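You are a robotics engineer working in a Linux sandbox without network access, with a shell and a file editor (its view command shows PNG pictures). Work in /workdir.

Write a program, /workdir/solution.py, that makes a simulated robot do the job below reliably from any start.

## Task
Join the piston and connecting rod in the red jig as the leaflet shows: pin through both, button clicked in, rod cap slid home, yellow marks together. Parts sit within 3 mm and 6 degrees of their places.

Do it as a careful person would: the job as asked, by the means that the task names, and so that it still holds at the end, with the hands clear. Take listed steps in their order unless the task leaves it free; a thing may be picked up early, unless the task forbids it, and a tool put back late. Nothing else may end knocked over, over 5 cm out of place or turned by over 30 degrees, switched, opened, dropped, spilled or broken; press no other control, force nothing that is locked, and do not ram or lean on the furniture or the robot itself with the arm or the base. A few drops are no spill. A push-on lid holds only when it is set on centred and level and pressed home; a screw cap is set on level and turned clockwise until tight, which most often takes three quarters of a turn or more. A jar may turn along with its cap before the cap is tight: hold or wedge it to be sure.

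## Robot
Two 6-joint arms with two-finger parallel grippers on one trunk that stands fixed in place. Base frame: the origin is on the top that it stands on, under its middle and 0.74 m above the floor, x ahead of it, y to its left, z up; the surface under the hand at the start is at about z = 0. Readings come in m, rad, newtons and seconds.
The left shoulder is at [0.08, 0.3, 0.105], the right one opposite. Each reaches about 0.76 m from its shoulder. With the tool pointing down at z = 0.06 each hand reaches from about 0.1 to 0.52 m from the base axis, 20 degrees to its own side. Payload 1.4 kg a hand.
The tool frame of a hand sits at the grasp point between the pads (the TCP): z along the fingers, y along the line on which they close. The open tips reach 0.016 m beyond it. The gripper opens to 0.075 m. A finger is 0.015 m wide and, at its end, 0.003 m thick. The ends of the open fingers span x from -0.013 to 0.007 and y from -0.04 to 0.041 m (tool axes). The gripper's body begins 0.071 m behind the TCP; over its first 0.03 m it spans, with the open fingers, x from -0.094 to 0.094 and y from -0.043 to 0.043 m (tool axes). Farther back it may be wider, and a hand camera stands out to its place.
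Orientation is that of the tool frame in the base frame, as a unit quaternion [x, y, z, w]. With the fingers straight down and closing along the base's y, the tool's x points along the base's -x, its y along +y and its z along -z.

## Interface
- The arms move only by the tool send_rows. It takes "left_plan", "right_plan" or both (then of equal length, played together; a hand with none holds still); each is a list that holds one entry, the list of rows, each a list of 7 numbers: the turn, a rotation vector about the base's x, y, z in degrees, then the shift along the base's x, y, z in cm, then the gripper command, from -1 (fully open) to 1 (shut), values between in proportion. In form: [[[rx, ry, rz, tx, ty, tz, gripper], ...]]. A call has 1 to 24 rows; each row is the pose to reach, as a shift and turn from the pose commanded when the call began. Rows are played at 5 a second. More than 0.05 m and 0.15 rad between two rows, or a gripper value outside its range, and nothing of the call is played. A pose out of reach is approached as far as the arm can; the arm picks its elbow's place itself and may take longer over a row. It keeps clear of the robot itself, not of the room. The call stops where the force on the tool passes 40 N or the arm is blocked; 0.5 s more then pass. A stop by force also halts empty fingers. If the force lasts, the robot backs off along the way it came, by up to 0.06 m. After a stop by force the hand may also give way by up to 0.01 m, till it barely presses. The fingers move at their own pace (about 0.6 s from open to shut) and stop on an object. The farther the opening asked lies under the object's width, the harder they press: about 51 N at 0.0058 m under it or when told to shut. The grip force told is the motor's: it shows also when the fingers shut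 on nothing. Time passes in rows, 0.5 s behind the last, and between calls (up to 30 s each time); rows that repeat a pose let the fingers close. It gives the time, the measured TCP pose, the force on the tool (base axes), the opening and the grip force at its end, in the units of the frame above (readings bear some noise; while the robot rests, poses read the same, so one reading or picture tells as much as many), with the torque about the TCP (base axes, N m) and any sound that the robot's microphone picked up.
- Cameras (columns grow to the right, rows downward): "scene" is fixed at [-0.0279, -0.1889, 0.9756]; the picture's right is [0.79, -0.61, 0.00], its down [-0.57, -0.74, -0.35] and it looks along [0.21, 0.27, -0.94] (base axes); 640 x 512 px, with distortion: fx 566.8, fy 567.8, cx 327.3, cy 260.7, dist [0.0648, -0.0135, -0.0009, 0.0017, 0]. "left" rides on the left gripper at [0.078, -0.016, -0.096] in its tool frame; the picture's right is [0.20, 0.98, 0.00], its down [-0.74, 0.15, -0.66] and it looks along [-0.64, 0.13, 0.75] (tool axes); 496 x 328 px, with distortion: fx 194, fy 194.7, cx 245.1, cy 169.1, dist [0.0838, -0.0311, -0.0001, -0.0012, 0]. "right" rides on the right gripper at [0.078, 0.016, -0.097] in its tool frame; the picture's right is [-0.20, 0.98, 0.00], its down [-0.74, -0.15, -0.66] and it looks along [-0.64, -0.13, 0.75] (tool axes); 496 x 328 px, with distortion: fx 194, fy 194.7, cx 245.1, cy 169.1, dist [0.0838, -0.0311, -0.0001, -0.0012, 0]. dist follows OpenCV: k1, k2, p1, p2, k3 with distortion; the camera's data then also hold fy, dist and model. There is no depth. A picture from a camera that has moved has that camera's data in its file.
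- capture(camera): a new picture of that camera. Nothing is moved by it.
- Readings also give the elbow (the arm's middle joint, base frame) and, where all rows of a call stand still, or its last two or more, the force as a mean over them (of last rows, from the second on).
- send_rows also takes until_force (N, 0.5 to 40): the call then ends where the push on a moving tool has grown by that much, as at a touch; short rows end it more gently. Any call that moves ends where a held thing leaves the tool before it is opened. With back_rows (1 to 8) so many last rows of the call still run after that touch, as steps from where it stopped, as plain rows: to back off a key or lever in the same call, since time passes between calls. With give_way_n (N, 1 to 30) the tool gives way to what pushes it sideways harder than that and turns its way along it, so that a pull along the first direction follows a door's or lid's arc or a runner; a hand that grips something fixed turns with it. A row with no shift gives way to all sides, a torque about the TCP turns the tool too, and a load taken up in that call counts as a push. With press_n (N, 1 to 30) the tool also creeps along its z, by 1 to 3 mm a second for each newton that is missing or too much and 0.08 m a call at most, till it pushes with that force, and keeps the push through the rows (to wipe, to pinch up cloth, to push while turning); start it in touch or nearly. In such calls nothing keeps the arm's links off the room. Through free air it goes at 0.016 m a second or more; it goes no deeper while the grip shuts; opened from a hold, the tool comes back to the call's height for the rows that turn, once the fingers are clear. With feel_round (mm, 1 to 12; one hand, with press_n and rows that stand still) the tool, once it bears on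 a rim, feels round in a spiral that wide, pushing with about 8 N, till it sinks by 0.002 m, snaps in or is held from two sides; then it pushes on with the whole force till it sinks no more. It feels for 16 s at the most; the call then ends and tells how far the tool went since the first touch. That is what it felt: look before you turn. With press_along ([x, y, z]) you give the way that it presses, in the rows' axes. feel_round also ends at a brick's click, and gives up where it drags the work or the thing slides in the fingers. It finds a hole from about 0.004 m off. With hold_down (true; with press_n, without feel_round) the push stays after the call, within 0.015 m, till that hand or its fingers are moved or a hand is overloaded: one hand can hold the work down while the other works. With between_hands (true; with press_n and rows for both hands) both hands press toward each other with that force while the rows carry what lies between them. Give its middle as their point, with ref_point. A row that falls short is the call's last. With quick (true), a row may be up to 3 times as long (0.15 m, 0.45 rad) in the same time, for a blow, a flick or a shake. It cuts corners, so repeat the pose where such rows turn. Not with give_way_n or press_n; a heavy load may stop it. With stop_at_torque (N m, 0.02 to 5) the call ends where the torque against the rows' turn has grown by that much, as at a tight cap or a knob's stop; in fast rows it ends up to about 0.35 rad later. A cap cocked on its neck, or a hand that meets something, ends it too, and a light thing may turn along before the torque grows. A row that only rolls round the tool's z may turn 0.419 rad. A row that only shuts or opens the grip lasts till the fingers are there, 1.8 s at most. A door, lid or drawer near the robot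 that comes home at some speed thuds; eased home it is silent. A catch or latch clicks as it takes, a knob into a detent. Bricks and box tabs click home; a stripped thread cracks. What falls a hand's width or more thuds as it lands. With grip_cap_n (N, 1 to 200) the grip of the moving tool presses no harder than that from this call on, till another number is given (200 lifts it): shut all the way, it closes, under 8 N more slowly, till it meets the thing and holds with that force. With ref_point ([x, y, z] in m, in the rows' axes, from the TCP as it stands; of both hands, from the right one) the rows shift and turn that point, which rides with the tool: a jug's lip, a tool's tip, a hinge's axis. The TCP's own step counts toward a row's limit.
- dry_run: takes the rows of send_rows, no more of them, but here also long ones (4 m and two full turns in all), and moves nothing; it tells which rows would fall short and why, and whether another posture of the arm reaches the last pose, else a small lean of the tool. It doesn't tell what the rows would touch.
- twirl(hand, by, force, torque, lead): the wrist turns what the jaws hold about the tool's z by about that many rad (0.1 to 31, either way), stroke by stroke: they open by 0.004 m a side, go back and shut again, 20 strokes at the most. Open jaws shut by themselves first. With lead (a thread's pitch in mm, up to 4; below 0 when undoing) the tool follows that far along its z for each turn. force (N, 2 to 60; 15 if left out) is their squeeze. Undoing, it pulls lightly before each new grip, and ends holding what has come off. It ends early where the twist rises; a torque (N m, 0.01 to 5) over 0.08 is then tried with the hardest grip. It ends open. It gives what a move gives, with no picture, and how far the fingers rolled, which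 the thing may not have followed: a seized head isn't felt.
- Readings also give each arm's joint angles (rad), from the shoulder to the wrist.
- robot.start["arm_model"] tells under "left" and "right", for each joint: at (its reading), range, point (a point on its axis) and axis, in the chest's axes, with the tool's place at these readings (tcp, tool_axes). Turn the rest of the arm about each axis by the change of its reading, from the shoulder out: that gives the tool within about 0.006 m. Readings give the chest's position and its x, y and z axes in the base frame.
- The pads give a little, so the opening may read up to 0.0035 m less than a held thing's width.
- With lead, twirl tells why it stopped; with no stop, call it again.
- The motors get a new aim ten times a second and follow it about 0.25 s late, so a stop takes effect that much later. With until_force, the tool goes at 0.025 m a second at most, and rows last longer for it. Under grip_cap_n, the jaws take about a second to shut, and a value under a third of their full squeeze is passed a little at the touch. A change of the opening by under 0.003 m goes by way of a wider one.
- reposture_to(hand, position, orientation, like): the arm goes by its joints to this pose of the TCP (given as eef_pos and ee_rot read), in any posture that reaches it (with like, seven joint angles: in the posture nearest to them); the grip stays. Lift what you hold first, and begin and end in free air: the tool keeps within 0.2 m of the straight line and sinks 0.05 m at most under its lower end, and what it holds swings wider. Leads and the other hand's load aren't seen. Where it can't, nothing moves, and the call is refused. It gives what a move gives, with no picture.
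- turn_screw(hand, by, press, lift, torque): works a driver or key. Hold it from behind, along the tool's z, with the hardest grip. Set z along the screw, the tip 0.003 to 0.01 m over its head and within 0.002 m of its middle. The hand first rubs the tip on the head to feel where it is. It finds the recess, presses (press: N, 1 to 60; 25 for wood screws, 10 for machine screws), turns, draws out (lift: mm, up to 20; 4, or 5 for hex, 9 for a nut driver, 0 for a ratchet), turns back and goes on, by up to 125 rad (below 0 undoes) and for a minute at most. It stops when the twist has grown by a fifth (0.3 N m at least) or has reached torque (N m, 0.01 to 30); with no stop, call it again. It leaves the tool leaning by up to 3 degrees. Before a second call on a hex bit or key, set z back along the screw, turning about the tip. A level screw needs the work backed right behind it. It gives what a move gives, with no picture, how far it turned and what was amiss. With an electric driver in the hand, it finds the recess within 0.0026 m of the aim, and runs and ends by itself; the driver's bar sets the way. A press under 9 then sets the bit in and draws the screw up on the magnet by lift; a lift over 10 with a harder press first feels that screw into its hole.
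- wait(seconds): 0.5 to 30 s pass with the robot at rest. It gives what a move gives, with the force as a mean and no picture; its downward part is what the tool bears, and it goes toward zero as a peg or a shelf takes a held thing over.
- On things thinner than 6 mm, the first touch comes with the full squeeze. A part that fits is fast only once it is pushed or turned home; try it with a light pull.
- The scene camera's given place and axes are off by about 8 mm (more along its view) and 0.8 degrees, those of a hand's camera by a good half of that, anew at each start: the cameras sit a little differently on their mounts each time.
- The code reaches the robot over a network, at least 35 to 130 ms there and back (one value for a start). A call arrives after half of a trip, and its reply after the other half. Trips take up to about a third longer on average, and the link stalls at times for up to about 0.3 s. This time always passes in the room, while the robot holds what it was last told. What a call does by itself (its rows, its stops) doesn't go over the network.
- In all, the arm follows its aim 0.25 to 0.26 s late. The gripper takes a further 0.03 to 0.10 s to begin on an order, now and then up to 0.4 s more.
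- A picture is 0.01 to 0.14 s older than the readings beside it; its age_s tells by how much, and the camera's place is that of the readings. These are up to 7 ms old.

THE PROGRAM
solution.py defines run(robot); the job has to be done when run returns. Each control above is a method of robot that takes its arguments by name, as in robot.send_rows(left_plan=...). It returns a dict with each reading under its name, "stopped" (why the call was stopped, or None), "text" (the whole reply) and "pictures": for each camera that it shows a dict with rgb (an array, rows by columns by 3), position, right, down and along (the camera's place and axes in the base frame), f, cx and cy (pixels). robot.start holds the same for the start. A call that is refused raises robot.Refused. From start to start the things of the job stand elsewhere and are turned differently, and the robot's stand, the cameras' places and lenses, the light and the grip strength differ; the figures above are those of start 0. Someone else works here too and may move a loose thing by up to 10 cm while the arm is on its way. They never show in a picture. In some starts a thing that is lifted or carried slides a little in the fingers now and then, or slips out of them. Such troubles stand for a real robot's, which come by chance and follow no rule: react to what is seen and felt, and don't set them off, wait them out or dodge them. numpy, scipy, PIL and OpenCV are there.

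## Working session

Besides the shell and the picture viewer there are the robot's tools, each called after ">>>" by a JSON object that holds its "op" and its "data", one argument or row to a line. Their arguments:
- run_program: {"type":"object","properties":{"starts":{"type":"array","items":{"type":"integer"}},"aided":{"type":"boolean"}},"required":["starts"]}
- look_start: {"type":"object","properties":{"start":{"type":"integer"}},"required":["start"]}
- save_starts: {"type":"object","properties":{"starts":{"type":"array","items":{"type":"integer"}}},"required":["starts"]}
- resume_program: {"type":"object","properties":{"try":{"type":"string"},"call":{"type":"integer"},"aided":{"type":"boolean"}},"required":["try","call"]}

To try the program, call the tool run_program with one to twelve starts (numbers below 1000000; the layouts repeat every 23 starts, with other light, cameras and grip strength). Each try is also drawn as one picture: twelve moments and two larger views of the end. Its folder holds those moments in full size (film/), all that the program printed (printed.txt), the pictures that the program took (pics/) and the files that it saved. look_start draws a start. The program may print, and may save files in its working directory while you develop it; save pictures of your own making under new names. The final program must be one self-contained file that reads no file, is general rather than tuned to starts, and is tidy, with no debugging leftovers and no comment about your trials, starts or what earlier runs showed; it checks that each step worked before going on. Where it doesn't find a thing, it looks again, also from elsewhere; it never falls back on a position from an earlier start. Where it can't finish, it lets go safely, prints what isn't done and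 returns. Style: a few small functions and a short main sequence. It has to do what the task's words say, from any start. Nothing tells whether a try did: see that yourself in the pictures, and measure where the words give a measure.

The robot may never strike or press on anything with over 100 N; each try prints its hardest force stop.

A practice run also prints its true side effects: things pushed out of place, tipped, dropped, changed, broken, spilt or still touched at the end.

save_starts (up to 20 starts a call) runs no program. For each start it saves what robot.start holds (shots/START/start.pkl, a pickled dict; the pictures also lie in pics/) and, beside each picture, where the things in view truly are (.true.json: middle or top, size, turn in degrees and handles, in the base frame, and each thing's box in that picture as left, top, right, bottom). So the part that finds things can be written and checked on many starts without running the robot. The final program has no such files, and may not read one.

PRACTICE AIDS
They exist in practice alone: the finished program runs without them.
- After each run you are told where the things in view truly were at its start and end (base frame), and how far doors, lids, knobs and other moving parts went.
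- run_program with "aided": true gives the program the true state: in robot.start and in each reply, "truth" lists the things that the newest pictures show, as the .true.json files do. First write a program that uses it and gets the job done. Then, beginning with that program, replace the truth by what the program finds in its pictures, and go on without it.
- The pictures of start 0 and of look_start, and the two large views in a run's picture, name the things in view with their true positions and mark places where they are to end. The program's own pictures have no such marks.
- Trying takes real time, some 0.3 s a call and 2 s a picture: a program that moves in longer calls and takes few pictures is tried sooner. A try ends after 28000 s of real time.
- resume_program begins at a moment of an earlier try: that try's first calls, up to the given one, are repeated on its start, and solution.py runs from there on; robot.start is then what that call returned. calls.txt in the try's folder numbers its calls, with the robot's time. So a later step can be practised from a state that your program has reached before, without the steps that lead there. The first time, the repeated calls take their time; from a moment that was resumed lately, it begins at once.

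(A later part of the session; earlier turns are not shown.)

```bash
cd /workdir/dev; cat p3_vision.py p4_kin.py p5_belief.py
```

```text
# ---------------------------------------------------------------- pictures

def ramp(value, low, high):
    return np.clip((value - low) / (high - low), 0, 1)


def sample(image, pixels):
    """Bilinear reading of an image at an (n, m, 2) array of pixels."""
    return cv2.remap(image, pixels.astype(np.float32), None, cv2.INTER_LINEAR, borderMode=cv2.BORDER_REPLICATE)


class View:
    """An undistorted picture, the pose of its camera and what is known to stand in its way."""

    def __init__(self, picture):
        self.focal = np.array([picture["f"], picture.get("fy", picture["f"])])
        self.centre = np.array([picture["cx"], picture["cy"]])
        self.size = np.array(picture["rgb"].shape[1::-1])
        K = np.array([[self.focal[0], 0, self.centre[0]], [0, self.focal[1], self.centre[1]], [0, 0, 1]])
        dist = np.asarray(picture.get("dist", np.zeros(5)), float)
        source = cv2.initUndistortRectifyMap(K, dist, None, K, tuple(self.size), cv2.CV_32FC2)[0]
        self.rgb = cv2.remap(picture["rgb"].astype(np.float32), source, None, cv2.INTER_CUBIC).clip(0, 255)
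        self.open = ((source > 1) & (source < self.size - 2)).all(axis=2).astype(np.uint8)
        axes = np.array([picture["right"], picture["down"], picture["along"]]).T
        self.T = pose(picture["position"], Rotation.from_matrix(axes).as_matrix())
        self.screens = []

    def project(self, points):
        local = carry(inv(self.T), points)
        return local[..., :2] / np.maximum(local[..., 2:], 0.005) * self.focal + self.centre

    def rays(self, pixels):
        flat = (np.asarray(pixels) - self.centre) / self.focal
        return unit(np.concatenate([flat, np.ones_like(flat[..., :1])], axis=-1) @ self.T[:3, :3].T)

    def ground(self, pixels, height):
        rays = self.rays(pixels)
        return self.T[:3, 3] + rays * (height - self.T[2, 3]) / np.minimum(rays[..., 2:], -0.01)

    def scale(self, point):
        """Pixels to the metre at a point."""
        return self.focal[0] / max((point - self.T[:3, 3]) @ self.T[:3, 2], 0.02)

    def cover(self, balls):
        for ball in balls[(balls[:, :3] - self.T[:3, 3]) @ self.T[:3, 2] > 0.05]:
            middle = self.project(ball[:3]).clip(-9999, 9999).astype(int)
            cv2.circle(self.open, middle.tolist(), int((ball[3] + 0.012) * self.scale(ball[:3])), 0, -1)

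    def shows(self, points, itself=None):
        """Which points are in the picture and behind nothing that is known."""
        pixels = self.project(points).round()
        seen = ((pixels >= 0) & (pixels < self.size)).all(axis=1) & ((points - self.T[:3, 3]) @ self.T[:3, 2] > 0.02)
        seen[seen] = self.open[pixels[seen, 1].astype(int), pixels[seen, 0].astype(int)] > 0
        for shape, T in self.screens:
            if shape is not itself and seen.any():
                back = inv(T)
                seen[seen] = ~shape.hides(carry(back, self.T[:3, 3]), carry(back, points[seen]), 0.8 * MM)
        return seen

    def bench_colours(self):
        """Samples of the bare bench in front of the arms."""
        grid = box(np.linspace(0.05, 0.45, 30), np.linspace(-0.5, 0.5, 75), [0])
        grid = np.vstack([grid[self.shows(grid)], grid[:1]])
        colours = sample(self.rgb, self.project(grid)[None])[0] + 1
        tint = np.log(colours[:, :2] / colours[:, 1:])
        return colours[(np.abs(tint - (0.12, 0.25)) < 0.22).all(axis=1) & (colours[:, 1] > 0.6 * np.median(colours[:, 1]))]

    def balance(self, bench):
        """Scales the colours by those of the bench and maps how much each pixel is like each paint."""
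        self.colour = (self.rgb / bench).astype(np.float32)
        r, g, b = cv2.split(np.log(cv2.GaussianBlur(self.colour, (0, 0), 0.6) + 0.06))
        light, warm, yellow = (r + g + b) / 3, r - g, g - b
        red = ramp(warm, 0.3, 0.8) * ramp(yellow, 0.25, 0.05)
        blue = ramp(yellow, -0.4, -0.65) * ramp(warm, -0.15, -0.35)
        brass = ramp(yellow, 0.15, 0.5) * ramp(warm, 0.45, 0.3)
        dark = ramp(light, -0.3, -0.8) * (1 - np.maximum(np.maximum(red, blue), brass))
        steel = ramp(yellow, -0.05, -0.2) * (1 - np.maximum(red, blue))
        pale = ramp(light, -0.15, 0.15) * ramp(yellow, -0.03, -0.13)
        self.paints = np.stack([red, blue, brass, dark, steel, np.maximum(steel, dark), pale, np.zeros_like(red)])
        return self


class Outline:
    """The edge points of a shape at pose T that a view shows."""

    def __init__(self, view, shape, T, most=400):
        eye = carry(inv(T), view.T[:3, 3])
        sight = unit(eye - shape.at)
        a, b = (np.einsum("ij,ij->i", sight, face) for face in (shape.face_a, shape.face_b))
        rim = (a > 0) != (b > 0)
        chosen = np.flatnonzero((rim | shape.sharp & (np.minimum(a, b) > 0.12))
                                & (np.abs(np.einsum("ij,ij->i", sight, shape.along)) < 0.93))
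        chosen = chosen[np.linspace(0, len(chosen) - 1, min(len(chosen), int(1.5 * most))).astype(int)]
        chosen = chosen[~shape.hides(eye, shape.at[chosen])]
        self.whole = len(chosen)
        self.index = chosen = chosen[view.shows(carry(T, shape.at[chosen]), shape)]
        self.local, self.paint = shape.at[chosen], shape.paint[chosen]
        facing = np.where((a > b)[:, None], shape.face_a, shape.face_b)[chosen]
        mirrors_bench = (self.paint == STEEL) & (facing @ T[2, :3] < 0.3)
        self.bounds = (rim | shape.painted)[chosen] & (self.paint != PLAIN) & ~mirrors_bench
        self.pixels = view.project(carry(T, self.local))
        along, out = (view.project(carry(T, self.local + 0.2 * MM * way[chosen])) - self.pixels
                      for way in (shape.along, shape.out))
        normal = unit(along) @ np.array([[0, 1], [-1, 0]])
        self.normal = normal * np.where(np.einsum("ij,ij->i", normal, out) < 0, -1, 1)[:, None]

    def share(self):
        return len(self.index) / max(self.whole, 1)

    def rate(self, view, pixels, span):
        """How well the outline suits the picture at each of a stack of placings, looking a span to either side."""
        inner, outer = pixels - span * self.normal, pixels + span * self.normal
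        a, b = sample(view.colour, inner), sample(view.colour, outer)
        contrast = np.linalg.norm(a - b, axis=2) / ((a + b).mean(axis=2) / 2 + 0.25)
        merit = 0.5 * contrast ** 2 / (contrast ** 2 + 0.2 ** 2)
        for paint in np.unique(self.paint[self.bounds]):
            rows = self.bounds & (self.paint == paint)
            merit[:, rows] += 0.5 * (sample(view.paints[paint], inner[:, rows]) - sample(view.paints[paint], outer[:, rows]))
        return (merit * sample(view.open, pixels)).sum(axis=1) / (0.7 * len(self.index) + 0.3 * self.whole)

    def match(self, view, reach):
        """Seeks the picture's edge along each normal; gives its offset in pixels and its strength."""
        offsets = np.arange(-reach - 2, reach + 2.1, 0.5)
        spots = self.pixels[:, None] + offsets[:, None] * self.normal[:, None]
        aside = 0.8 * (self.normal @ np.array([[0, 1], [-1, 0]]))[:, None]
        colours = sum(sample(view.colour, spots + k * aside) for k in (-1, 0, 1)) / 3
        slope = np.linalg.norm(colours[:, 4:-2] - colours[:, 2:-4], axis=2)
        before, here, after = slope[:, :-2], slope[:, 1:-1], slope[:, 2:]
        contrast = here / (colours[:, 4:-4].mean(axis=2) + 0.25)
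        strength = contrast ** 2 / (contrast ** 2 + 0.07 ** 2) * ((here >= before) & (here > after))
        for paint in np.unique(self.paint[self.bounds]):
            rows = self.bounds & (self.paint == paint)
            like = sample(view.paints[paint], spots[rows])
            strength[rows] *= 0.5 + 0.5 * np.clip(2 * (like[:, 1:-7] - like[:, 7:-1]), -0.7, 1)
        best = np.argmax(strength * np.exp(-(offsets[4:-4] / reach) ** 2), axis=1)
        before, here, after, strength = (v[np.arange(len(best)), best] for v in (before, here, after, strength))
        finer = 0.25 * (after - before) / np.maximum(2 * here - before - after, 1e-6)
        return offsets[4:-4][best] + finer.clip(-0.25, 0.25), strength

    def slopes(self, view, T):
        """How far each point moves along its normal for each of the six steps of moved(T, step)."""
        points = carry(T, self.local)
        local = carry(inv(view.T), points)
        pull = self.normal * view.focal / local[:, 2:]
        pull = np.c_[pull, -(pull * local[:, :2]).sum(axis=1) / local[:, 2]] @ view.T[:3, :3].T
        return np.c_[pull, np.cross(points - T[:3, 3], pull)]


class Fit:
    """The pose of a shape, fitted to a view's edges from a start; doubt is the covariance of the guess."""

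    def __init__(self, view, shape, guess, doubt, start, reaches=(4, 3, 2, 1.5)):
        self.T, firm = start, np.linalg.inv(doubt + 1e-10 * np.eye(6))
        self.score = self.shown = self.merit = self.surprise = 0.0
        for reach in reaches:
            line = Outline(view, shape, self.T)
            if len(line.index) < 12:
                return
            (offset, strength), slopes = line.match(view, reach), line.slopes(view, self.T)
            miss = offset
            for scale in np.array([0.6, 0.4, 0.25, 0.25]) * reach:
                weights = strength / (1 + (miss / scale) ** 2) ** 2
                self.weight = slopes.T @ (slopes * weights[:, None])
                step = np.linalg.solve(self.weight + firm, slopes.T @ (weights * offset) + firm @ gap(self.T, guess))
                miss = offset - slopes @ step
            self.T = moved(self.T, step)
        self.score = np.mean(strength * np.exp(-(miss / 0.8) ** 2))
        self.shown = len(line.index) / line.whole
        step = gap(guess, self.T)
        self.pull, self.surprise = (self.weight + firm) @ step, step @ firm @ step
        self.merit = self.score * (0.5 + 0.5 * self.shown) - 0.002 * self.surprise


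def locate(view, shape, guess, doubt, tries=3):
    """The best fit near a guess; the wider the doubt, the more starts are tried."""
    line, starts = Outline(view, shape, guess, 120), [guess]
    if len(line.index) > 11:
        slopes = line.slopes(view, guess)
        wide = np.sqrt(np.einsum("ij,jk,ik", slopes, doubt, slopes) / len(slopes))
        if wide > 1.2:
            span = np.clip(wide / 4, 1.5, 6)
            steps = DICE.multivariate_normal(np.zeros(6), 1.5 * doubt, int(min(5000, 60 * wide ** 2)), check_valid="ignore")
            points = carry(guess, line.local)
            points = points + steps[:, None, :3] + np.cross(steps[:, None, 3:], points - guess[:3, 3])
            best = np.argsort(-line.rate(view, view.project(points), span))[:tries]
            starts += [moved(guess, step) for step in steps[best]]
    reaches = (4, 3, 2, 1.5) if len(starts) == 1 else (2 * span + 2, span + 2, 3, 2, 1.5)
    return max((Fit(view, shape, guess, doubt, start, reaches) for start in starts), key=lambda fit: fit.merit)


def blobs(view, kind, near, radius, count):
    """Pixels within a radius of a place where a blob of the kind's paint and size stands out on the bench."""
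    grid = np.stack(np.meshgrid(*(np.arange(0, n, 2) for n in view.size)), axis=-1)
    points = view.ground(grid, kind.hearts[0, 2])
    far = np.linalg.norm(points - view.T[:3, 3], axis=2)
    inside = (np.linalg.norm(points[..., :2] - near[:2], axis=2) < radius) & (far < 0.003 * view.focal[0] + 0.3)
    if not inside.any():
        return []
    bare = np.ones(inside.shape, np.float32)
    bare[inside] = view.shows(view.ground(grid[inside], 0), kind.shape)
    bare = cv2.resize(cv2.erode(bare, np.ones((3, 3))), tuple(view.size))
    size = max(1.2, 0.3 * kind.size * view.focal[0] / np.median(far[inside]))
    paint = view.paints[kind.paint] * view.open * (0.35 + 0.65 * bare)
    strength = cv2.GaussianBlur(paint, (0, 0), size) - 0.7 * cv2.GaussianBlur(paint, (0, 0), 2.5 * size)
    peaks = (strength == cv2.dilate(strength, np.ones((5, 5)))) & (strength > 0.03)
    strength = cv2.dilate(strength * peaks, np.ones((2, 2)))[::2, ::2][inside]
    order = np.argsort(-strength)[:np.count_nonzero(strength)]
    return grid[inside][order[view.shows(points[inside][order], kind.shape)][:count]]


def resting_doubt(name, T, shift=6, yaw=8):
    doubt = spread((shift, shift, 0.3), (1, 1, yaw) if name in PARTS else (0.1, 0.1, yaw))
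    return doubt + spread(0, (18 if name == "piston" else 0, 0, 0), T)


def search(view, name, near, radius, count=3):
    """Fits of a thing that rests on the bench within a radius of a place, the best first."""
    kind, fits = KINDS[name], []
    for pixel in blobs(view, kind, near, radius, count):
        rated = []
        for rest, heart in zip(kind.rests, kind.hearts):
            T = moved(rest, view.ground(pixel, heart[2]) - heart)
            line, scale = Outline(view, kind.shape, T, 100), view.scale(T[:3, 3])
            if len(line.index) > max(11, 0.35 * line.whole):
                span = np.clip(0.07 * kind.size * scale, 1.5, 6)
                shifts = box(*[np.linspace(-1, 1, 9) * (0.35 * kind.size + 2 * MM)] * 2, [0])
                merits = line.rate(view, view.project(carry(T, line.local) + shifts[:, None]), span)
                rated.append((merits.max(), moved(T, shifts[merits.argmax()]), span))
        found = [Fit(view, kind.shape, T, resting_doubt(name, T) + swing(view.T[:3, 3], T, 1.5, 0.4), T,
                     (2 * span + 2, span + 2, 3, 2, 1.5))
                 for _, T, span in sorted(rated, key=lambda row: -row[0])[:6]]
        fits += sorted(found, key=lambda fit: -fit.merit)[:1]
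    return sorted(fits, key=lambda fit: -fit.merit)


# ---------------------------------------------------------------- the arms' build

JOINTS = [0, 1, 3, 4, 5, 6]
LEAST = np.array([-2.583, -1.536, 0.035, -1.536, 0.035, -2.059])
MOST = np.array([3.019, 2.059, 3.054, 1.536, 3.107, 2.059])
UPPER, FORE, FORE_LIFT, KNUCKLE = 0.264, 0.245, 0.060, 0.0741
TOOL = pose((0.166, 0, -0.044), [(0, 0, 1), (0, 1, 0), (-1, 0, 0)])


def links(side, q):
    """Poses of the six links and the tool for joint angles q; side is 1 for the left arm, -1 for the right."""
    q = np.moveaxis(q, -1, 0)
    steps = (turns(2, -side * q[0], (0.06, 0.3 * side, 0.105)), turns(1, q[1], (0.02, 0, 0)),
             turns(1, q[2] - np.pi / 2, (0, 0, UPPER)), turns(1, q[3], (FORE, 0, FORE_LIFT)),
             turns(2, side * (q[4] - np.pi / 2), (KNUCKLE, 0, 0)), turns(0, -side * q[5]), TOOL)
    return list(itertools.accumulate(steps, np.matmul))


def jacobian(side, q):
    frames = links(side, q)
    axes = np.array([sign * T[:3, k] for T, k, sign in zip(frames, (2, 1, 1, 1, 2, 0), (-side, 1, 1, 1, side, -side))])
    return np.vstack([np.cross(axes, [frames[6][:3, 3] - T[:3, 3] for T in frames[:6]]).T, axes.T])


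def joints_for(side, tools):
    """Joint angles for a stack of tool poses; NaN where the arm is too short."""
    wrist = tools @ inv(TOOL)
    x, y, z = np.moveaxis(wrist[..., :3, 3] - (0.06, 0.3 * side, 0.105), -1, 0)
    bearing = np.arctan2(y, x)
    R = turns(2, -bearing) @ wrist
    pitch = np.pi / 2 - np.arctan2(R[..., 0, 0], -R[..., 2, 0])
    out, up = np.hypot(x, y) - 0.02 - KNUCKLE * np.cos(pitch), z + KNUCKLE * np.sin(pitch)
    far, fore = np.hypot(out, up), np.hypot(FORE, FORE_LIFT)
    with np.errstate(invalid="ignore"):
        shoulder = np.arctan2(out, up) - np.arccos((UPPER ** 2 + far ** 2 - fore ** 2) / (2 * UPPER * far))
        elbow = np.arccos((far ** 2 - UPPER ** 2 - fore ** 2) / (2 * UPPER * fore)) + np.arctan2(FORE_LIFT, FORE)
    return np.stack([-side * bearing, shoulder, elbow, pitch - shoulder - elbow + np.pi / 2,
                     np.pi / 2 + side * np.arcsin(R[..., 1, 0].clip(-1, 1)),
                     side * np.arctan2(R[..., 1, 2], R[..., 1, 1])], axis=-1)


def beads(start, end, count):
    """A row of balls, each x, y, z and radius, from mm."""
    return np.linspace(start, end, count) * MM


LINK_BALLS = [beads((0, 0, -70, 45), (10, 0, 0, 48), 3),
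              np.vstack([beads((0, 0, 40, 42), (0, 0, 190, 36), 5), beads((0, 0, 225, 48), (0, 0, 264, 50), 2)]),
              np.vstack([beads((25, 0, 30, 48), (60, 0, 60, 42), 2), beads((100, 0, 60, 32), (215, 0, 60, 32), 4)]),
              np.vstack([beads((0, 0, 0, 42), (40, 0, 45, 36), 2), beads((74, 0, 50, 38), (74, 0, 15, 38), 2)]),
              beads((0, 0, 0, 40), (60, 0, 0, 36), 3)]


def finger_balls():
    rows = [beads((-48, 9, -44, 9), (-64, 10, -52, 9), 2), beads((-80, 12, -61, 11), (0, 15, -58, 14), 5)]
    for z in (15.7, 10, 4, -3, -11, -21, -33, -45):
        low, high, thick = (np.interp(-z, -FINGER[:, 0], FINGER[:, k]) for k in (1, 2, 3))
        r = thick / 2
        rows.append(beads((low + r, r, min(z, 16 - r), r), (high - r, r, min(z, 16 - r), r), 3 + (z < 12)))
    return np.vstack(rows)


FINGER_BALLS = finger_balls()


def hand_balls(side, width):
    """The fingers, the gripper's body and the camera on its stalk, in the tool frame."""
    finger = FINGER_BALLS + (0, width / 2, 0, 0)
    body = [beads((-78, y, -86, 19), (-8, y, -86, 19), 4) for y in (-28, 0, 28)]
    camera = beads((-5, -3 * side, -118, 12), (60, -13 * side, -110, 12), 4), beads(*[(85, -17 * side, -104, 21)] * 2, 1)
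    return np.vstack([finger, finger * (1, -1, 1, 1), *body, *camera])


def place_balls(T, balls):
    """Balls that ride on a stack of poses."""
    centres = balls[:, :3] @ np.swapaxes(T[..., :3, :3], -1, -2) + T[..., None, :3, 3]
    return np.concatenate([centres, np.broadcast_to(balls[:, 3:], centres.shape[:-1] + (1,))], axis=-1)


def arm_balls(side, q, in_hand):
    frames = links(side, q)
    return np.concatenate([*map(place_balls, frames, LINK_BALLS), place_balls(frames[6], in_hand)], axis=-2)


# ---------------------------------------------------------------- belief

def nudged(value, step):
    return moved(value, step) if value.ndim == 2 else value + step


class Belief:
    """Kalman filter over named poses and vectors. A function of the means gives any pose that depends on them."""

    def __init__(self):
        self.mean, self.slots, self.cov = {}, {}, np.zeros((0, 0))

    def put(self, name, value, doubt, slopes=0):
        """Sets a value; slopes tell how it depends on what was believed before."""
        known = len(self.cov)
        slot = self.slots.setdefault(name, np.arange(known, known + len(doubt)))
        change = np.eye(max(known, slot[-1] + 1), known)
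        change[slot] = slopes
        self.mean[name], self.cov = value, change @ self.cov @ change.T
        self.cov[np.ix_(slot, slot)] += doubt

    def linearise(self, function):
        T, slopes = function(self.mean), np.zeros((6, len(self.cov)))
        for name, value in self.mean.items():
            def change(step):
                return gap(T, function({**self.mean, name: nudged(value, step * 1e-5)})) / 1e-5

            slot = self.slots[name]
            if np.abs(change(np.sqrt(np.arange(2, len(slot) + 2)))).max() > 1e-7:
                slopes[:, slot] = np.array([change(step) for step in np.eye(len(slot))]).T
        return T, slopes

    def derive(self, name, function, doubt):
        T, slopes = self.linearise(function)
        self.put(name, T, doubt, slopes)

    def loosen(self, name, doubt):
        self.cov[np.ix_(self.slots[name], self.slots[name])] += doubt

    def update(self, slopes, weight, pull, blur):
        """Takes in a measurement in information form, made no sharper than the covariance blur."""
        soften = np.linalg.inv(np.eye(6) + weight @ blur)
        weight, pull, cross = soften @ weight, soften @ pull, self.cov @ slopes.T
        gain = cross @ np.linalg.inv(np.eye(6) + weight @ slopes @ cross)
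        step, self.cov = gain @ pull, self.cov - gain @ weight @ cross.T
        self.cov = (self.cov + self.cov.T) / 2
        self.mean = {name: nudged(value, step[self.slots[name]]) for name, value in self.mean.items()}
```

```bash
cd /workdir/dev; cat p6_arm.py p7_cell.py
```

```text
# ---------------------------------------------------------------- one arm

class Setback(Exception):
    """A move or a step did not work out."""


STIFFNESS = np.array([80, 80, 80, 10, 10, 10.0])
FRICTION = np.array([7, 19, 20, 28, 23, 17]) * 1e-3

# How the true joints differ from their readings, as mean and doubt: a fixed offset, a sag under the hand's
# weight and some play for each, then the lean of the arm's foot.
FAULTS = np.array([(0, 0.017)] * 6 + [(0, 0), (0.025, 0.02), (0, 0.025), (0.12, 0.04), (0.11, 0.04), (0.05, 0.05)]
                  + [(-0.002, 0.002)] * 6 + [(0, 0.005)] * 2)
DRIFT = spread(1.2, 0.3)
FOLDED = np.array([0, -0.62, 1.78, 1.35, np.pi / 2, 0])


def reading(reply, name):
    return pose(reply[f"{name}_eef_pos"], Rotation.from_quat(reply[f"{name}_ee_rot"]).as_matrix())


def eased(count):
    return (1 - np.cos(np.linspace(0, np.pi, count + 1)[1:, None])) / 2


class Arm:
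    """Drives the soft joints of one arm: each is aimed past its goal by as much as friction holds it back."""

    def __init__(self, robot, name, belief):
        self.robot, self.name, self.belief, self.side = robot, name, belief, 1 if name == "left" else -1
        self.read(robot.start)
        self.aim, self.seen_at, self.heading = self.q.copy(), self.q.copy(), np.zeros(6)
        self.friction, self.bias = FRICTION.copy(), np.zeros(6)
        self.opening, self.held, self.weight, self.finger_fits = 0.075, None, 0.0, 0
        self.rest = FOLDED
        belief.put(name, FAULTS[:, 0], np.diag(FAULTS[:, 1] ** 2))
        belief.put(f"{name} drift", np.zeros(6), DRIFT)

    def read(self, reply):
        self.q = np.array(reply[f"{self.name}_joint angles"])[JOINTS]
        self.width, self.sound = reply[f"{self.name}_gripper_width"], reply["text"]

    def kinship(self, q):
        """How much of the error that is left over at the last look still holds at q."""
        return np.exp(-np.sum((q - self.seen_at) ** 2) / (2 * 0.35 ** 2))

    def model(self, q):
        """The true pose of the tool at readings q, as a function of the belief."""
        slopes, kinship = jacobian(self.side, q), self.kinship(q)
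        lever = -(slopes[:3] + np.cross(slopes[3:].T, -0.1 * links(self.side, q)[6][:3, 2]).T)[2]
        foot, terms = pose((0.06, 0.3 * self.side, 0)), np.array([np.ones(6), lever, self.heading])

        def tool(mean):
            faults = mean[self.name]
            T = links(self.side, q + (faults[:18].reshape(3, 6) * terms).sum(axis=0))[6]
            return moved(foot @ pose(turn=(*faults[18:], 0)) @ inv(foot) @ T, kinship * mean[f"{self.name} drift"])
        return tool

    def tool(self, q=None):
        return self.model(self.q if q is None else q)(self.belief.mean)

    def age_drift(self):
        name, kinship = f"{self.name} drift", self.kinship(self.q)
        slopes = kinship * np.eye(len(self.belief.cov))[self.belief.slots[name]]
        self.belief.put(name, kinship * self.belief.mean[name], (1 - kinship ** 2) * DRIFT + 0.01 * DRIFT, slopes)
        self.seen_at = self.q.copy()

    def true(self, q):
        return q + self.belief.mean[self.name][:6]

    def readings(self, tools):
        """Roughly the readings for a stack of true tool poses."""
        return joints_for(self.side, tools) - self.belief.mean[self.name][:6]

    def joints(self, T):
        """The readings at which the tool truly has pose T."""
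        q = joints_for(self.side, T)
        for _ in range(2):
            if np.isnan(q).any():
                raise Setback("out of reach")
            q = joints_for(self.side, T @ inv(self.tool(q)) @ links(self.side, q)[6])
        if not (slack(q) > 0.03):
            raise Setback("out of reach")
        return q

    def send(self, aims):
        """Plays the aims as rows, with more rows between them where they lie too far apart."""
        tools = [links(self.side, self.aim)[6]]
        for start, end in zip([self.aim, *aims], np.clip(aims, LEAST + 0.04, MOST - 0.04)):
            step = gap(tools[-1], links(self.side, end)[6])
            count = 1 + int(max(np.linalg.norm(step[:3]) / 0.04, np.linalg.norm(step[3:]) / 0.125))
            tools += list(links(self.side, np.linspace(start, end, count + 1)[1:])[6])
        self.aim = end
        for k in range(0, len(tools) - 1, 24):
            steps = [gap(tools[k], T) for T in tools[k + 1:k + 25]]
            rows = [[*(step[3:] / DEG), *(100 * step[:3]), float(np.clip(1 - self.opening / 0.0375, -1, 1))] for step in steps]
            reply = self.robot.send_rows(**{f"{self.name}_plan": [rows]})
            self.read(reply)
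            if reply["stopped"] or any("out of reach" in key for key in reply):
                self.aim = self.q.copy()
                raise Setback(f"the {self.name} arm was held up: {reply['stopped'] or 'out of reach'}")

    def load(self, q, force):
        """How far the aim must lie past q for the hand to carry its load and push with a force."""
        return jacobian(self.side, q)[:3].T @ (force + self.weight * Z) / STIFFNESS

    def follow(self, path, force=np.zeros(3), free=True):
        """Moves along a path of readings; a free move also teaches the joints' friction."""
        start, last, aim, aims = self.q, self.q, self.aim - self.load(self.q, np.zeros(3)), []
        for q in path:
            going = np.abs(q - last) > 0.002
            self.heading = np.where(going, np.sign(q - last), self.heading)
            last = np.where(going, q, last)
            aim = np.where(going, q + self.bias + self.friction * self.heading, aim)
            aims.append(aim + self.load(q, force))
        self.send(aims + aims[-1:])
        if free:
            short = np.where(np.abs(self.q - start) > 0.01, last - self.q, 0).clip(-0.02, 0.02)
            self.bias = self.bias + 0.3 * short
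            self.friction = np.clip(self.friction + 0.25 * short * self.heading, 0.5 * FRICTION, 2 * FRICTION)

    def sweep(self, postures):
        """Goes through postures on straight lines of the joints, easing into each."""
        path = [self.q]
        for q in postures:
            path += list(path[-1] + (q - path[-1]) * eased(3 + int(np.abs(q - path[-1]).max() / 0.085)))
        self.follow(path[1:])

    def glide(self, T, speed=0.04):
        """Goes to a pose on a straight line."""
        start = self.tool()
        step = gap(start, T)
        count = 2 + int(max(np.linalg.norm(step[:3]) / (0.2 * speed), np.linalg.norm(step[3:]) / 0.06))
        self.follow([self.joints(moved(start, step * share)) for share in eased(count)])

    def grip(self, opening):
        self.opening = opening
        self.send([self.aim] * 5)


def slack(q):
    """How far the joints are from their ends."""
    return np.nan_to_num(np.minimum(q - LEAST, MOST - q).min(axis=-1), nan=-1)


# ---------------------------------------------------------------- the work cell: what is where, and what is in the way

DOWN = pose(turn=np.diag([-1, 1, -1.0]))


class Cell:
    def __init__(self, robot):
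        self.robot, self.belief = robot, Belief()
        self.arms = [Arm(robot, name, self.belief) for name in ("left", "right")]
        self.known, self.seen, self.views, self.bench = [], set(), [], {}
        pictures = robot.start["pictures"]
        T = View(pictures["scene"]).T
        self.belief.put("scene camera", T, spread((6, 6, 14), 0.7, T))
        for arm in self.arms:
            mount = inv(links(arm.side, arm.q)[6]) @ View(pictures[arm.name]).T
            self.belief.put(f"{arm.name} camera", mount, spread((3, 3, 7), 0.4, mount))

    def other(self, arm):
        return self.arms[arm is self.arms[0]]

    @staticmethod
    def busy(arm):
        return np.abs(arm.q - arm.rest).max() > 0.1

    def holder(self, name):
        return next((arm for arm in self.arms if arm.held == name), None)

    def model(self, name):
        """The pose of a thing in the base frame, as a function of the belief."""
        arm = self.holder(name)
        tool = arm.model(arm.q) if arm else lambda mean: FLAT
        return lambda mean: tool(mean) @ mean[name]

    def where(self, name):
        return self.model(name)(self.belief.mean)

    def forget(self, name):
        if name in self.known:
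            self.known.remove(name)
            self.seen.discard(name)

    def bodies(self, without=()):
        """Shapes and poses of the things that are known, and of what stands behind the jig."""
        bodies = [(KINDS[name].shape, self.where(name)) for name in self.known if name not in without]
        return bodies + [(FIXTURES, FLAT)] + [(BACKDROP, self.where("jig")) for _ in {"jig"} & set(self.known)]

    # ---- seeing

    def look(self, arm=None):
        """Takes a picture with a hand's camera or the scene camera and corrects the belief by it."""
        camera = arm.name if arm else "scene"
        view = View(self.robot.capture(camera=camera)["pictures"][camera])
        view.arm, view.fits, view.finds = arm, {}, {}
        if arm:
            arm.age_drift()
            view.open[int(view.centre[1] + 0.28 * view.focal[1]):] = 0
        tool = arm.model(arm.q) if arm else lambda mean: FLAT
        view.eye = lambda mean: tool(mean) @ mean[f"{camera} camera"]
        self.frame(view)
        for other in self.arms:
            balls = arm_balls(other.side, other.true(other.q), hand_balls(other.side, other.width))
            view.cover(balls[:10] if other is arm else balls)
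        samples = self.bench[camera] = self.bench.get(camera, [])[-9:] + [view.bench_colours()]
        view.balance(np.median(np.vstack(samples + [view.rgb[view.size[1] // 4, ::50]]), axis=0))
        if arm and arm.finger_fits < 4 and arm.width > 0.074:
            self.fit_fingers(view, tool)
        for name in list(self.known):
            self.track(view, name)
        self.views = self.views[-15:] + [view]
        return view

    def frame(self, view):
        """Gives a view the pose and the screens that are believed now."""
        view.T = view.eye(self.belief.mean)
        view.fingers = [(fingers_shape(round(view.arm.width / MM), True), view.arm.tool())] if view.arm else []
        view.screens = self.bodies() + view.fingers

    def measure(self, view, shape, model, blur, doubt=0):
        """Fits a shape where the belief puts it; gives the fit and the call that takes it in."""
        eye = view.T
        guess, slopes = self.belief.linearise(lambda mean: eye @ inv(view.eye(mean)) @ model(mean))
        blur = spread(blur, blur) + swing(eye[:3, 3], guess, 0, 0.05)
        fit = locate(view, shape, guess, slopes @ self.belief.cov @ slopes.T + blur + doubt)

        def accept():
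            self.belief.update(slopes, fit.weight, fit.pull, blur)
            self.frame(view)
        return fit, accept

    def fit_fingers(self, view, tool):
        view.screens.pop()
        fit, accept = self.measure(view, fingers_shape(75, False), tool, 0.4)
        view.fits["fingers"] = fit
        if fit.score > 0.55:
            view.arm.finger_fits += 1
            accept()
        self.frame(view)

    def track(self, view, name):
        """Corrects the belief by how a known thing looks in a view, allowing for a part having shifted."""
        kind, T, arm = KINDS[name], self.where(name), self.holder(name)
        line = Outline(view, kind.shape, T, 100)
        least = 0.2 if name in self.seen else 0.45
        if len(line.index) < max(15, least * line.whole) or kind.shape.radius * view.scale(T[:3, 3]) < 9:
            return
        fit, accept = self.measure(view, kind.shape, self.model(name), kind.blur)
        if name in PARTS and (fit.score < kind.sure + 0.15 or fit.surprise > 12):
            shift = spread((4, 0.3, 4), (1, 7, 1)) if arm else resting_doubt(name, T, 4, 5)
            frame = np.kron(np.eye(2), arm.tool()[:3, :3] if arm else np.eye(3))
            wider = self.measure(view, kind.shape, self.model(name), kind.blur, frame @ shift @ frame.T)
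            if wider[0].score > max(fit.score + 0.08, kind.sure) or fit.surprise > 12 and fit.score > kind.sure:
                self.belief.loosen(name, shift)
                fit, accept = wider
        view.fits[name] = fit
        if fit.score > kind.sure:
            self.seen.add(name)
            accept()

    def adopt(self, view, name, T, doubt):
        """Takes a thing to be about at T if the view bears it out."""
        self.belief.put(name, T, doubt)
        self.known.append(name)
        self.track(view, name)
        if not self.sees(view, name):
            self.forget(name)
        return name in self.known

    @staticmethod
    def sees(view, name):
        return name in view.fits and view.fits[name].score > KINDS[name].sure

    # ---- keeping clear

    def floor(self):
        """The height under which something unknown may stand."""
        return 0.04 if "piston" in self.known else 0.07

    def room(self, arm, q, width=None, without=(), floor=0.0):
        """The least free distance around an arm and what it holds, for each of a stack of postures."""
        in_hand = hand_balls(arm.side, arm.width if width is None else width)
        if width is None and arm.held:
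            points = carry(self.belief.mean[arm.held], KINDS[arm.held].shape.at)
            in_hand = np.vstack([in_hand, np.pad(points[::len(points) // 50], ((0, 0), (0, 1)), constant_values=2 * MM)])
        balls = arm_balls(arm.side, arm.true(q), in_hand)
        trunk, balls = balls[..., :8, :], balls[..., 4:, :]
        centres, room = balls[..., :3], balls[..., 2] - floor
        for shape, T in self.bodies((arm.held, *without)):
            near = np.linalg.norm(centres - carry(T, shape.middle), axis=-1) < shape.radius + balls[..., 3] + 0.04
            room[near] = np.minimum(room[near], shape.distance(carry(inv(T), centres[near])))
        other = self.other(arm)
        other = arm_balls(other.side, other.rest, hand_balls(other.side, 0.075)[-17::2]) + (0, 0, 0, 0.02)
        return np.minimum.reduce([(room - balls[..., 3]).min(axis=-1), apart(balls[..., 16:, :], trunk), apart(balls, other)])

    def travel(self, arm, goal, without=()):
        """Takes an arm to a posture on a way that keeps well clear of everything."""
        def cost(vias):
            ends = [np.broadcast_to(q, (len(vias), 1, 6)) for q in (arm.q, goal)]
            corners = np.concatenate([ends[0], vias, ends[1]], axis=1)
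            lengths = np.linalg.norm(np.diff(corners, axis=1) * (1, 1, 1, 0.5, 0.5, 0.3), axis=2)
            path = np.linspace(corners[:, :-1], corners[:, 1:], 12, axis=2)
            room = self.room(arm, path, None, without, self.floor())
            tight = np.maximum(0.03 - room, 0) ** 2 + 0.01 * (slack(path) < 0.02)
            return (lengths * (1 + 8000 * tight.mean(axis=2))).sum(axis=1), lengths.sum(axis=1)

        best = np.linspace(arm.q, goal, 4)[1:3]
        (least,), (length,) = cost(best[None])
        postures = [goal]
        if least > 1.15 * length + 0.05:
            for width in (0.5, 0.4, 0.3, 0.2, 0.15, 0.1, 0.06):
                vias = best + width * (DICE.normal(size=(24, 1, 6)) + DICE.normal(size=(24, 2, 6))) * (0.7, 0.5, 0.5, 0.6, 0.4, 0.4)
                vias = np.clip(vias, LEAST + 0.1, MOST - 0.1)
                costs = cost(vias)[0]
                if costs.min() < least:
                    least, best = costs.min(), vias[costs.argmin()]
                    postures = [*best, goal]
        corners = np.array([arm.q, *postures])
        room = self.room(arm, np.linspace(corners[:-1], corners[1:], 25, axis=1).reshape(-1, 6), None, without)
        if room.min() < min(room[0], room[-1], 0.008) - 0.004:
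            raise Setback(f"no clear way for the {arm.name} arm")
        arm.sweep(postures)

    def use(self, arm):
        """Parks the other arm."""
        if self.busy(self.other(arm)):
            self.travel(self.other(arm), self.other(arm).rest)
        return arm

    def choose_rests(self):
        """Picks for each arm a folded posture well away from the jig."""
        for arm in self.arms:
            postures = np.array([(turn, *FOLDED[1:]) for turn in np.linspace(-1.6, 1.6, 17)])
            tools = links(arm.side, postures)[6][:, :3, 3]
            away = np.minimum(np.linalg.norm((tools - carry(self.where("jig"), (0.07, 0, 0)))[:, :2], axis=1), 0.42)
            room = np.minimum(self.room(arm, postures), 0.04)
            arm.rest = postures[np.argmax(away + 12 * room - 0.03 * np.abs(postures[:, 0]))]

    def look_at(self, point, distance, arms=None):
        """Brings a hand's camera to a fresh viewpoint of a point and looks."""
        options = []
        for arm, farther in itertools.product(arms or [arm for arm in self.arms if not arm.held], (0, 0.035, 0.08)):
            bearing = np.arctan2(point[1] - 0.3 * arm.side, point[0] - 0.06)
            leans = np.array(list(itertools.product((0, 12, 24, 36, 50), (-25, 0, 25), range(-90, 91, 30)))) * DEG
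            tools = turns(2, bearing) @ turns(1, -leans[:, 0]) @ turns(0, leans[:, 1]) @ DOWN @ turns(2, leans[:, 2])
            cameras = tools @ self.belief.mean[f"{arm.name} camera"]
            sights = cameras[:, :3, :3] @ unit((0, -0.42, 1))
            eyes = point - (distance + farther) * sights
            tools[:, :3, 3] = eyes - cameras[:, :3, 3]
            postures = arm.readings(tools)
            fit = slack(postures) > 0.1
            fit[fit] = self.room(arm, postures[fit], floor=self.floor()) > 0.02
            stale = sum(np.exp(-np.sum((eyes - view.T[:3, 3]) ** 2, axis=1) / 0.07 ** 2) for view in self.views[-8:])
            costs = 3 * (1 + sights[:, 2]) + stale + 0.2 * np.linalg.norm(postures - arm.q, axis=1) + 8 * farther
            for shape, T in self.bodies(PARTS):
                costs += 2 * shape.hides(carry(inv(T), point + 0.01 * Z), carry(inv(T), eyes))
            costs += 0.4 * self.busy(self.other(arm))
            options += [(costs[k], arm, postures[k]) for k in np.flatnonzero(fit)]
        for _, arm, q in sorted(options, key=lambda option: option[0])[:3]:
            with contextlib.suppress(Setback):
                self.travel(self.use(arm), q)
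                return self.look(arm)
        return None

    def inspect(self, name, arms=None):
        """Looks at a known thing from a fresh viewpoint; tells whether it is seen where it is believed."""
        shape = KINDS[name].shape
        view = self.look_at(carry(self.where(name), shape.middle), 0.17 + 0.5 * shape.radius, arms)
        return bool(view) and self.sees(view, name)


def apart(balls, others):
    a, b = balls.astype(np.float32), np.swapaxes(others, -1, -2).astype(np.float32)
    squares = (a[..., :3] ** 2).sum(axis=-1)[..., None] + (b[..., :3, :] ** 2).sum(axis=-2)[..., None, :]
    return (np.sqrt(np.abs(squares - 2 * a[..., :3] @ b[..., :3, :])) - a[..., 3:] - b[..., 3:, :]).min(axis=(-1, -2))
```

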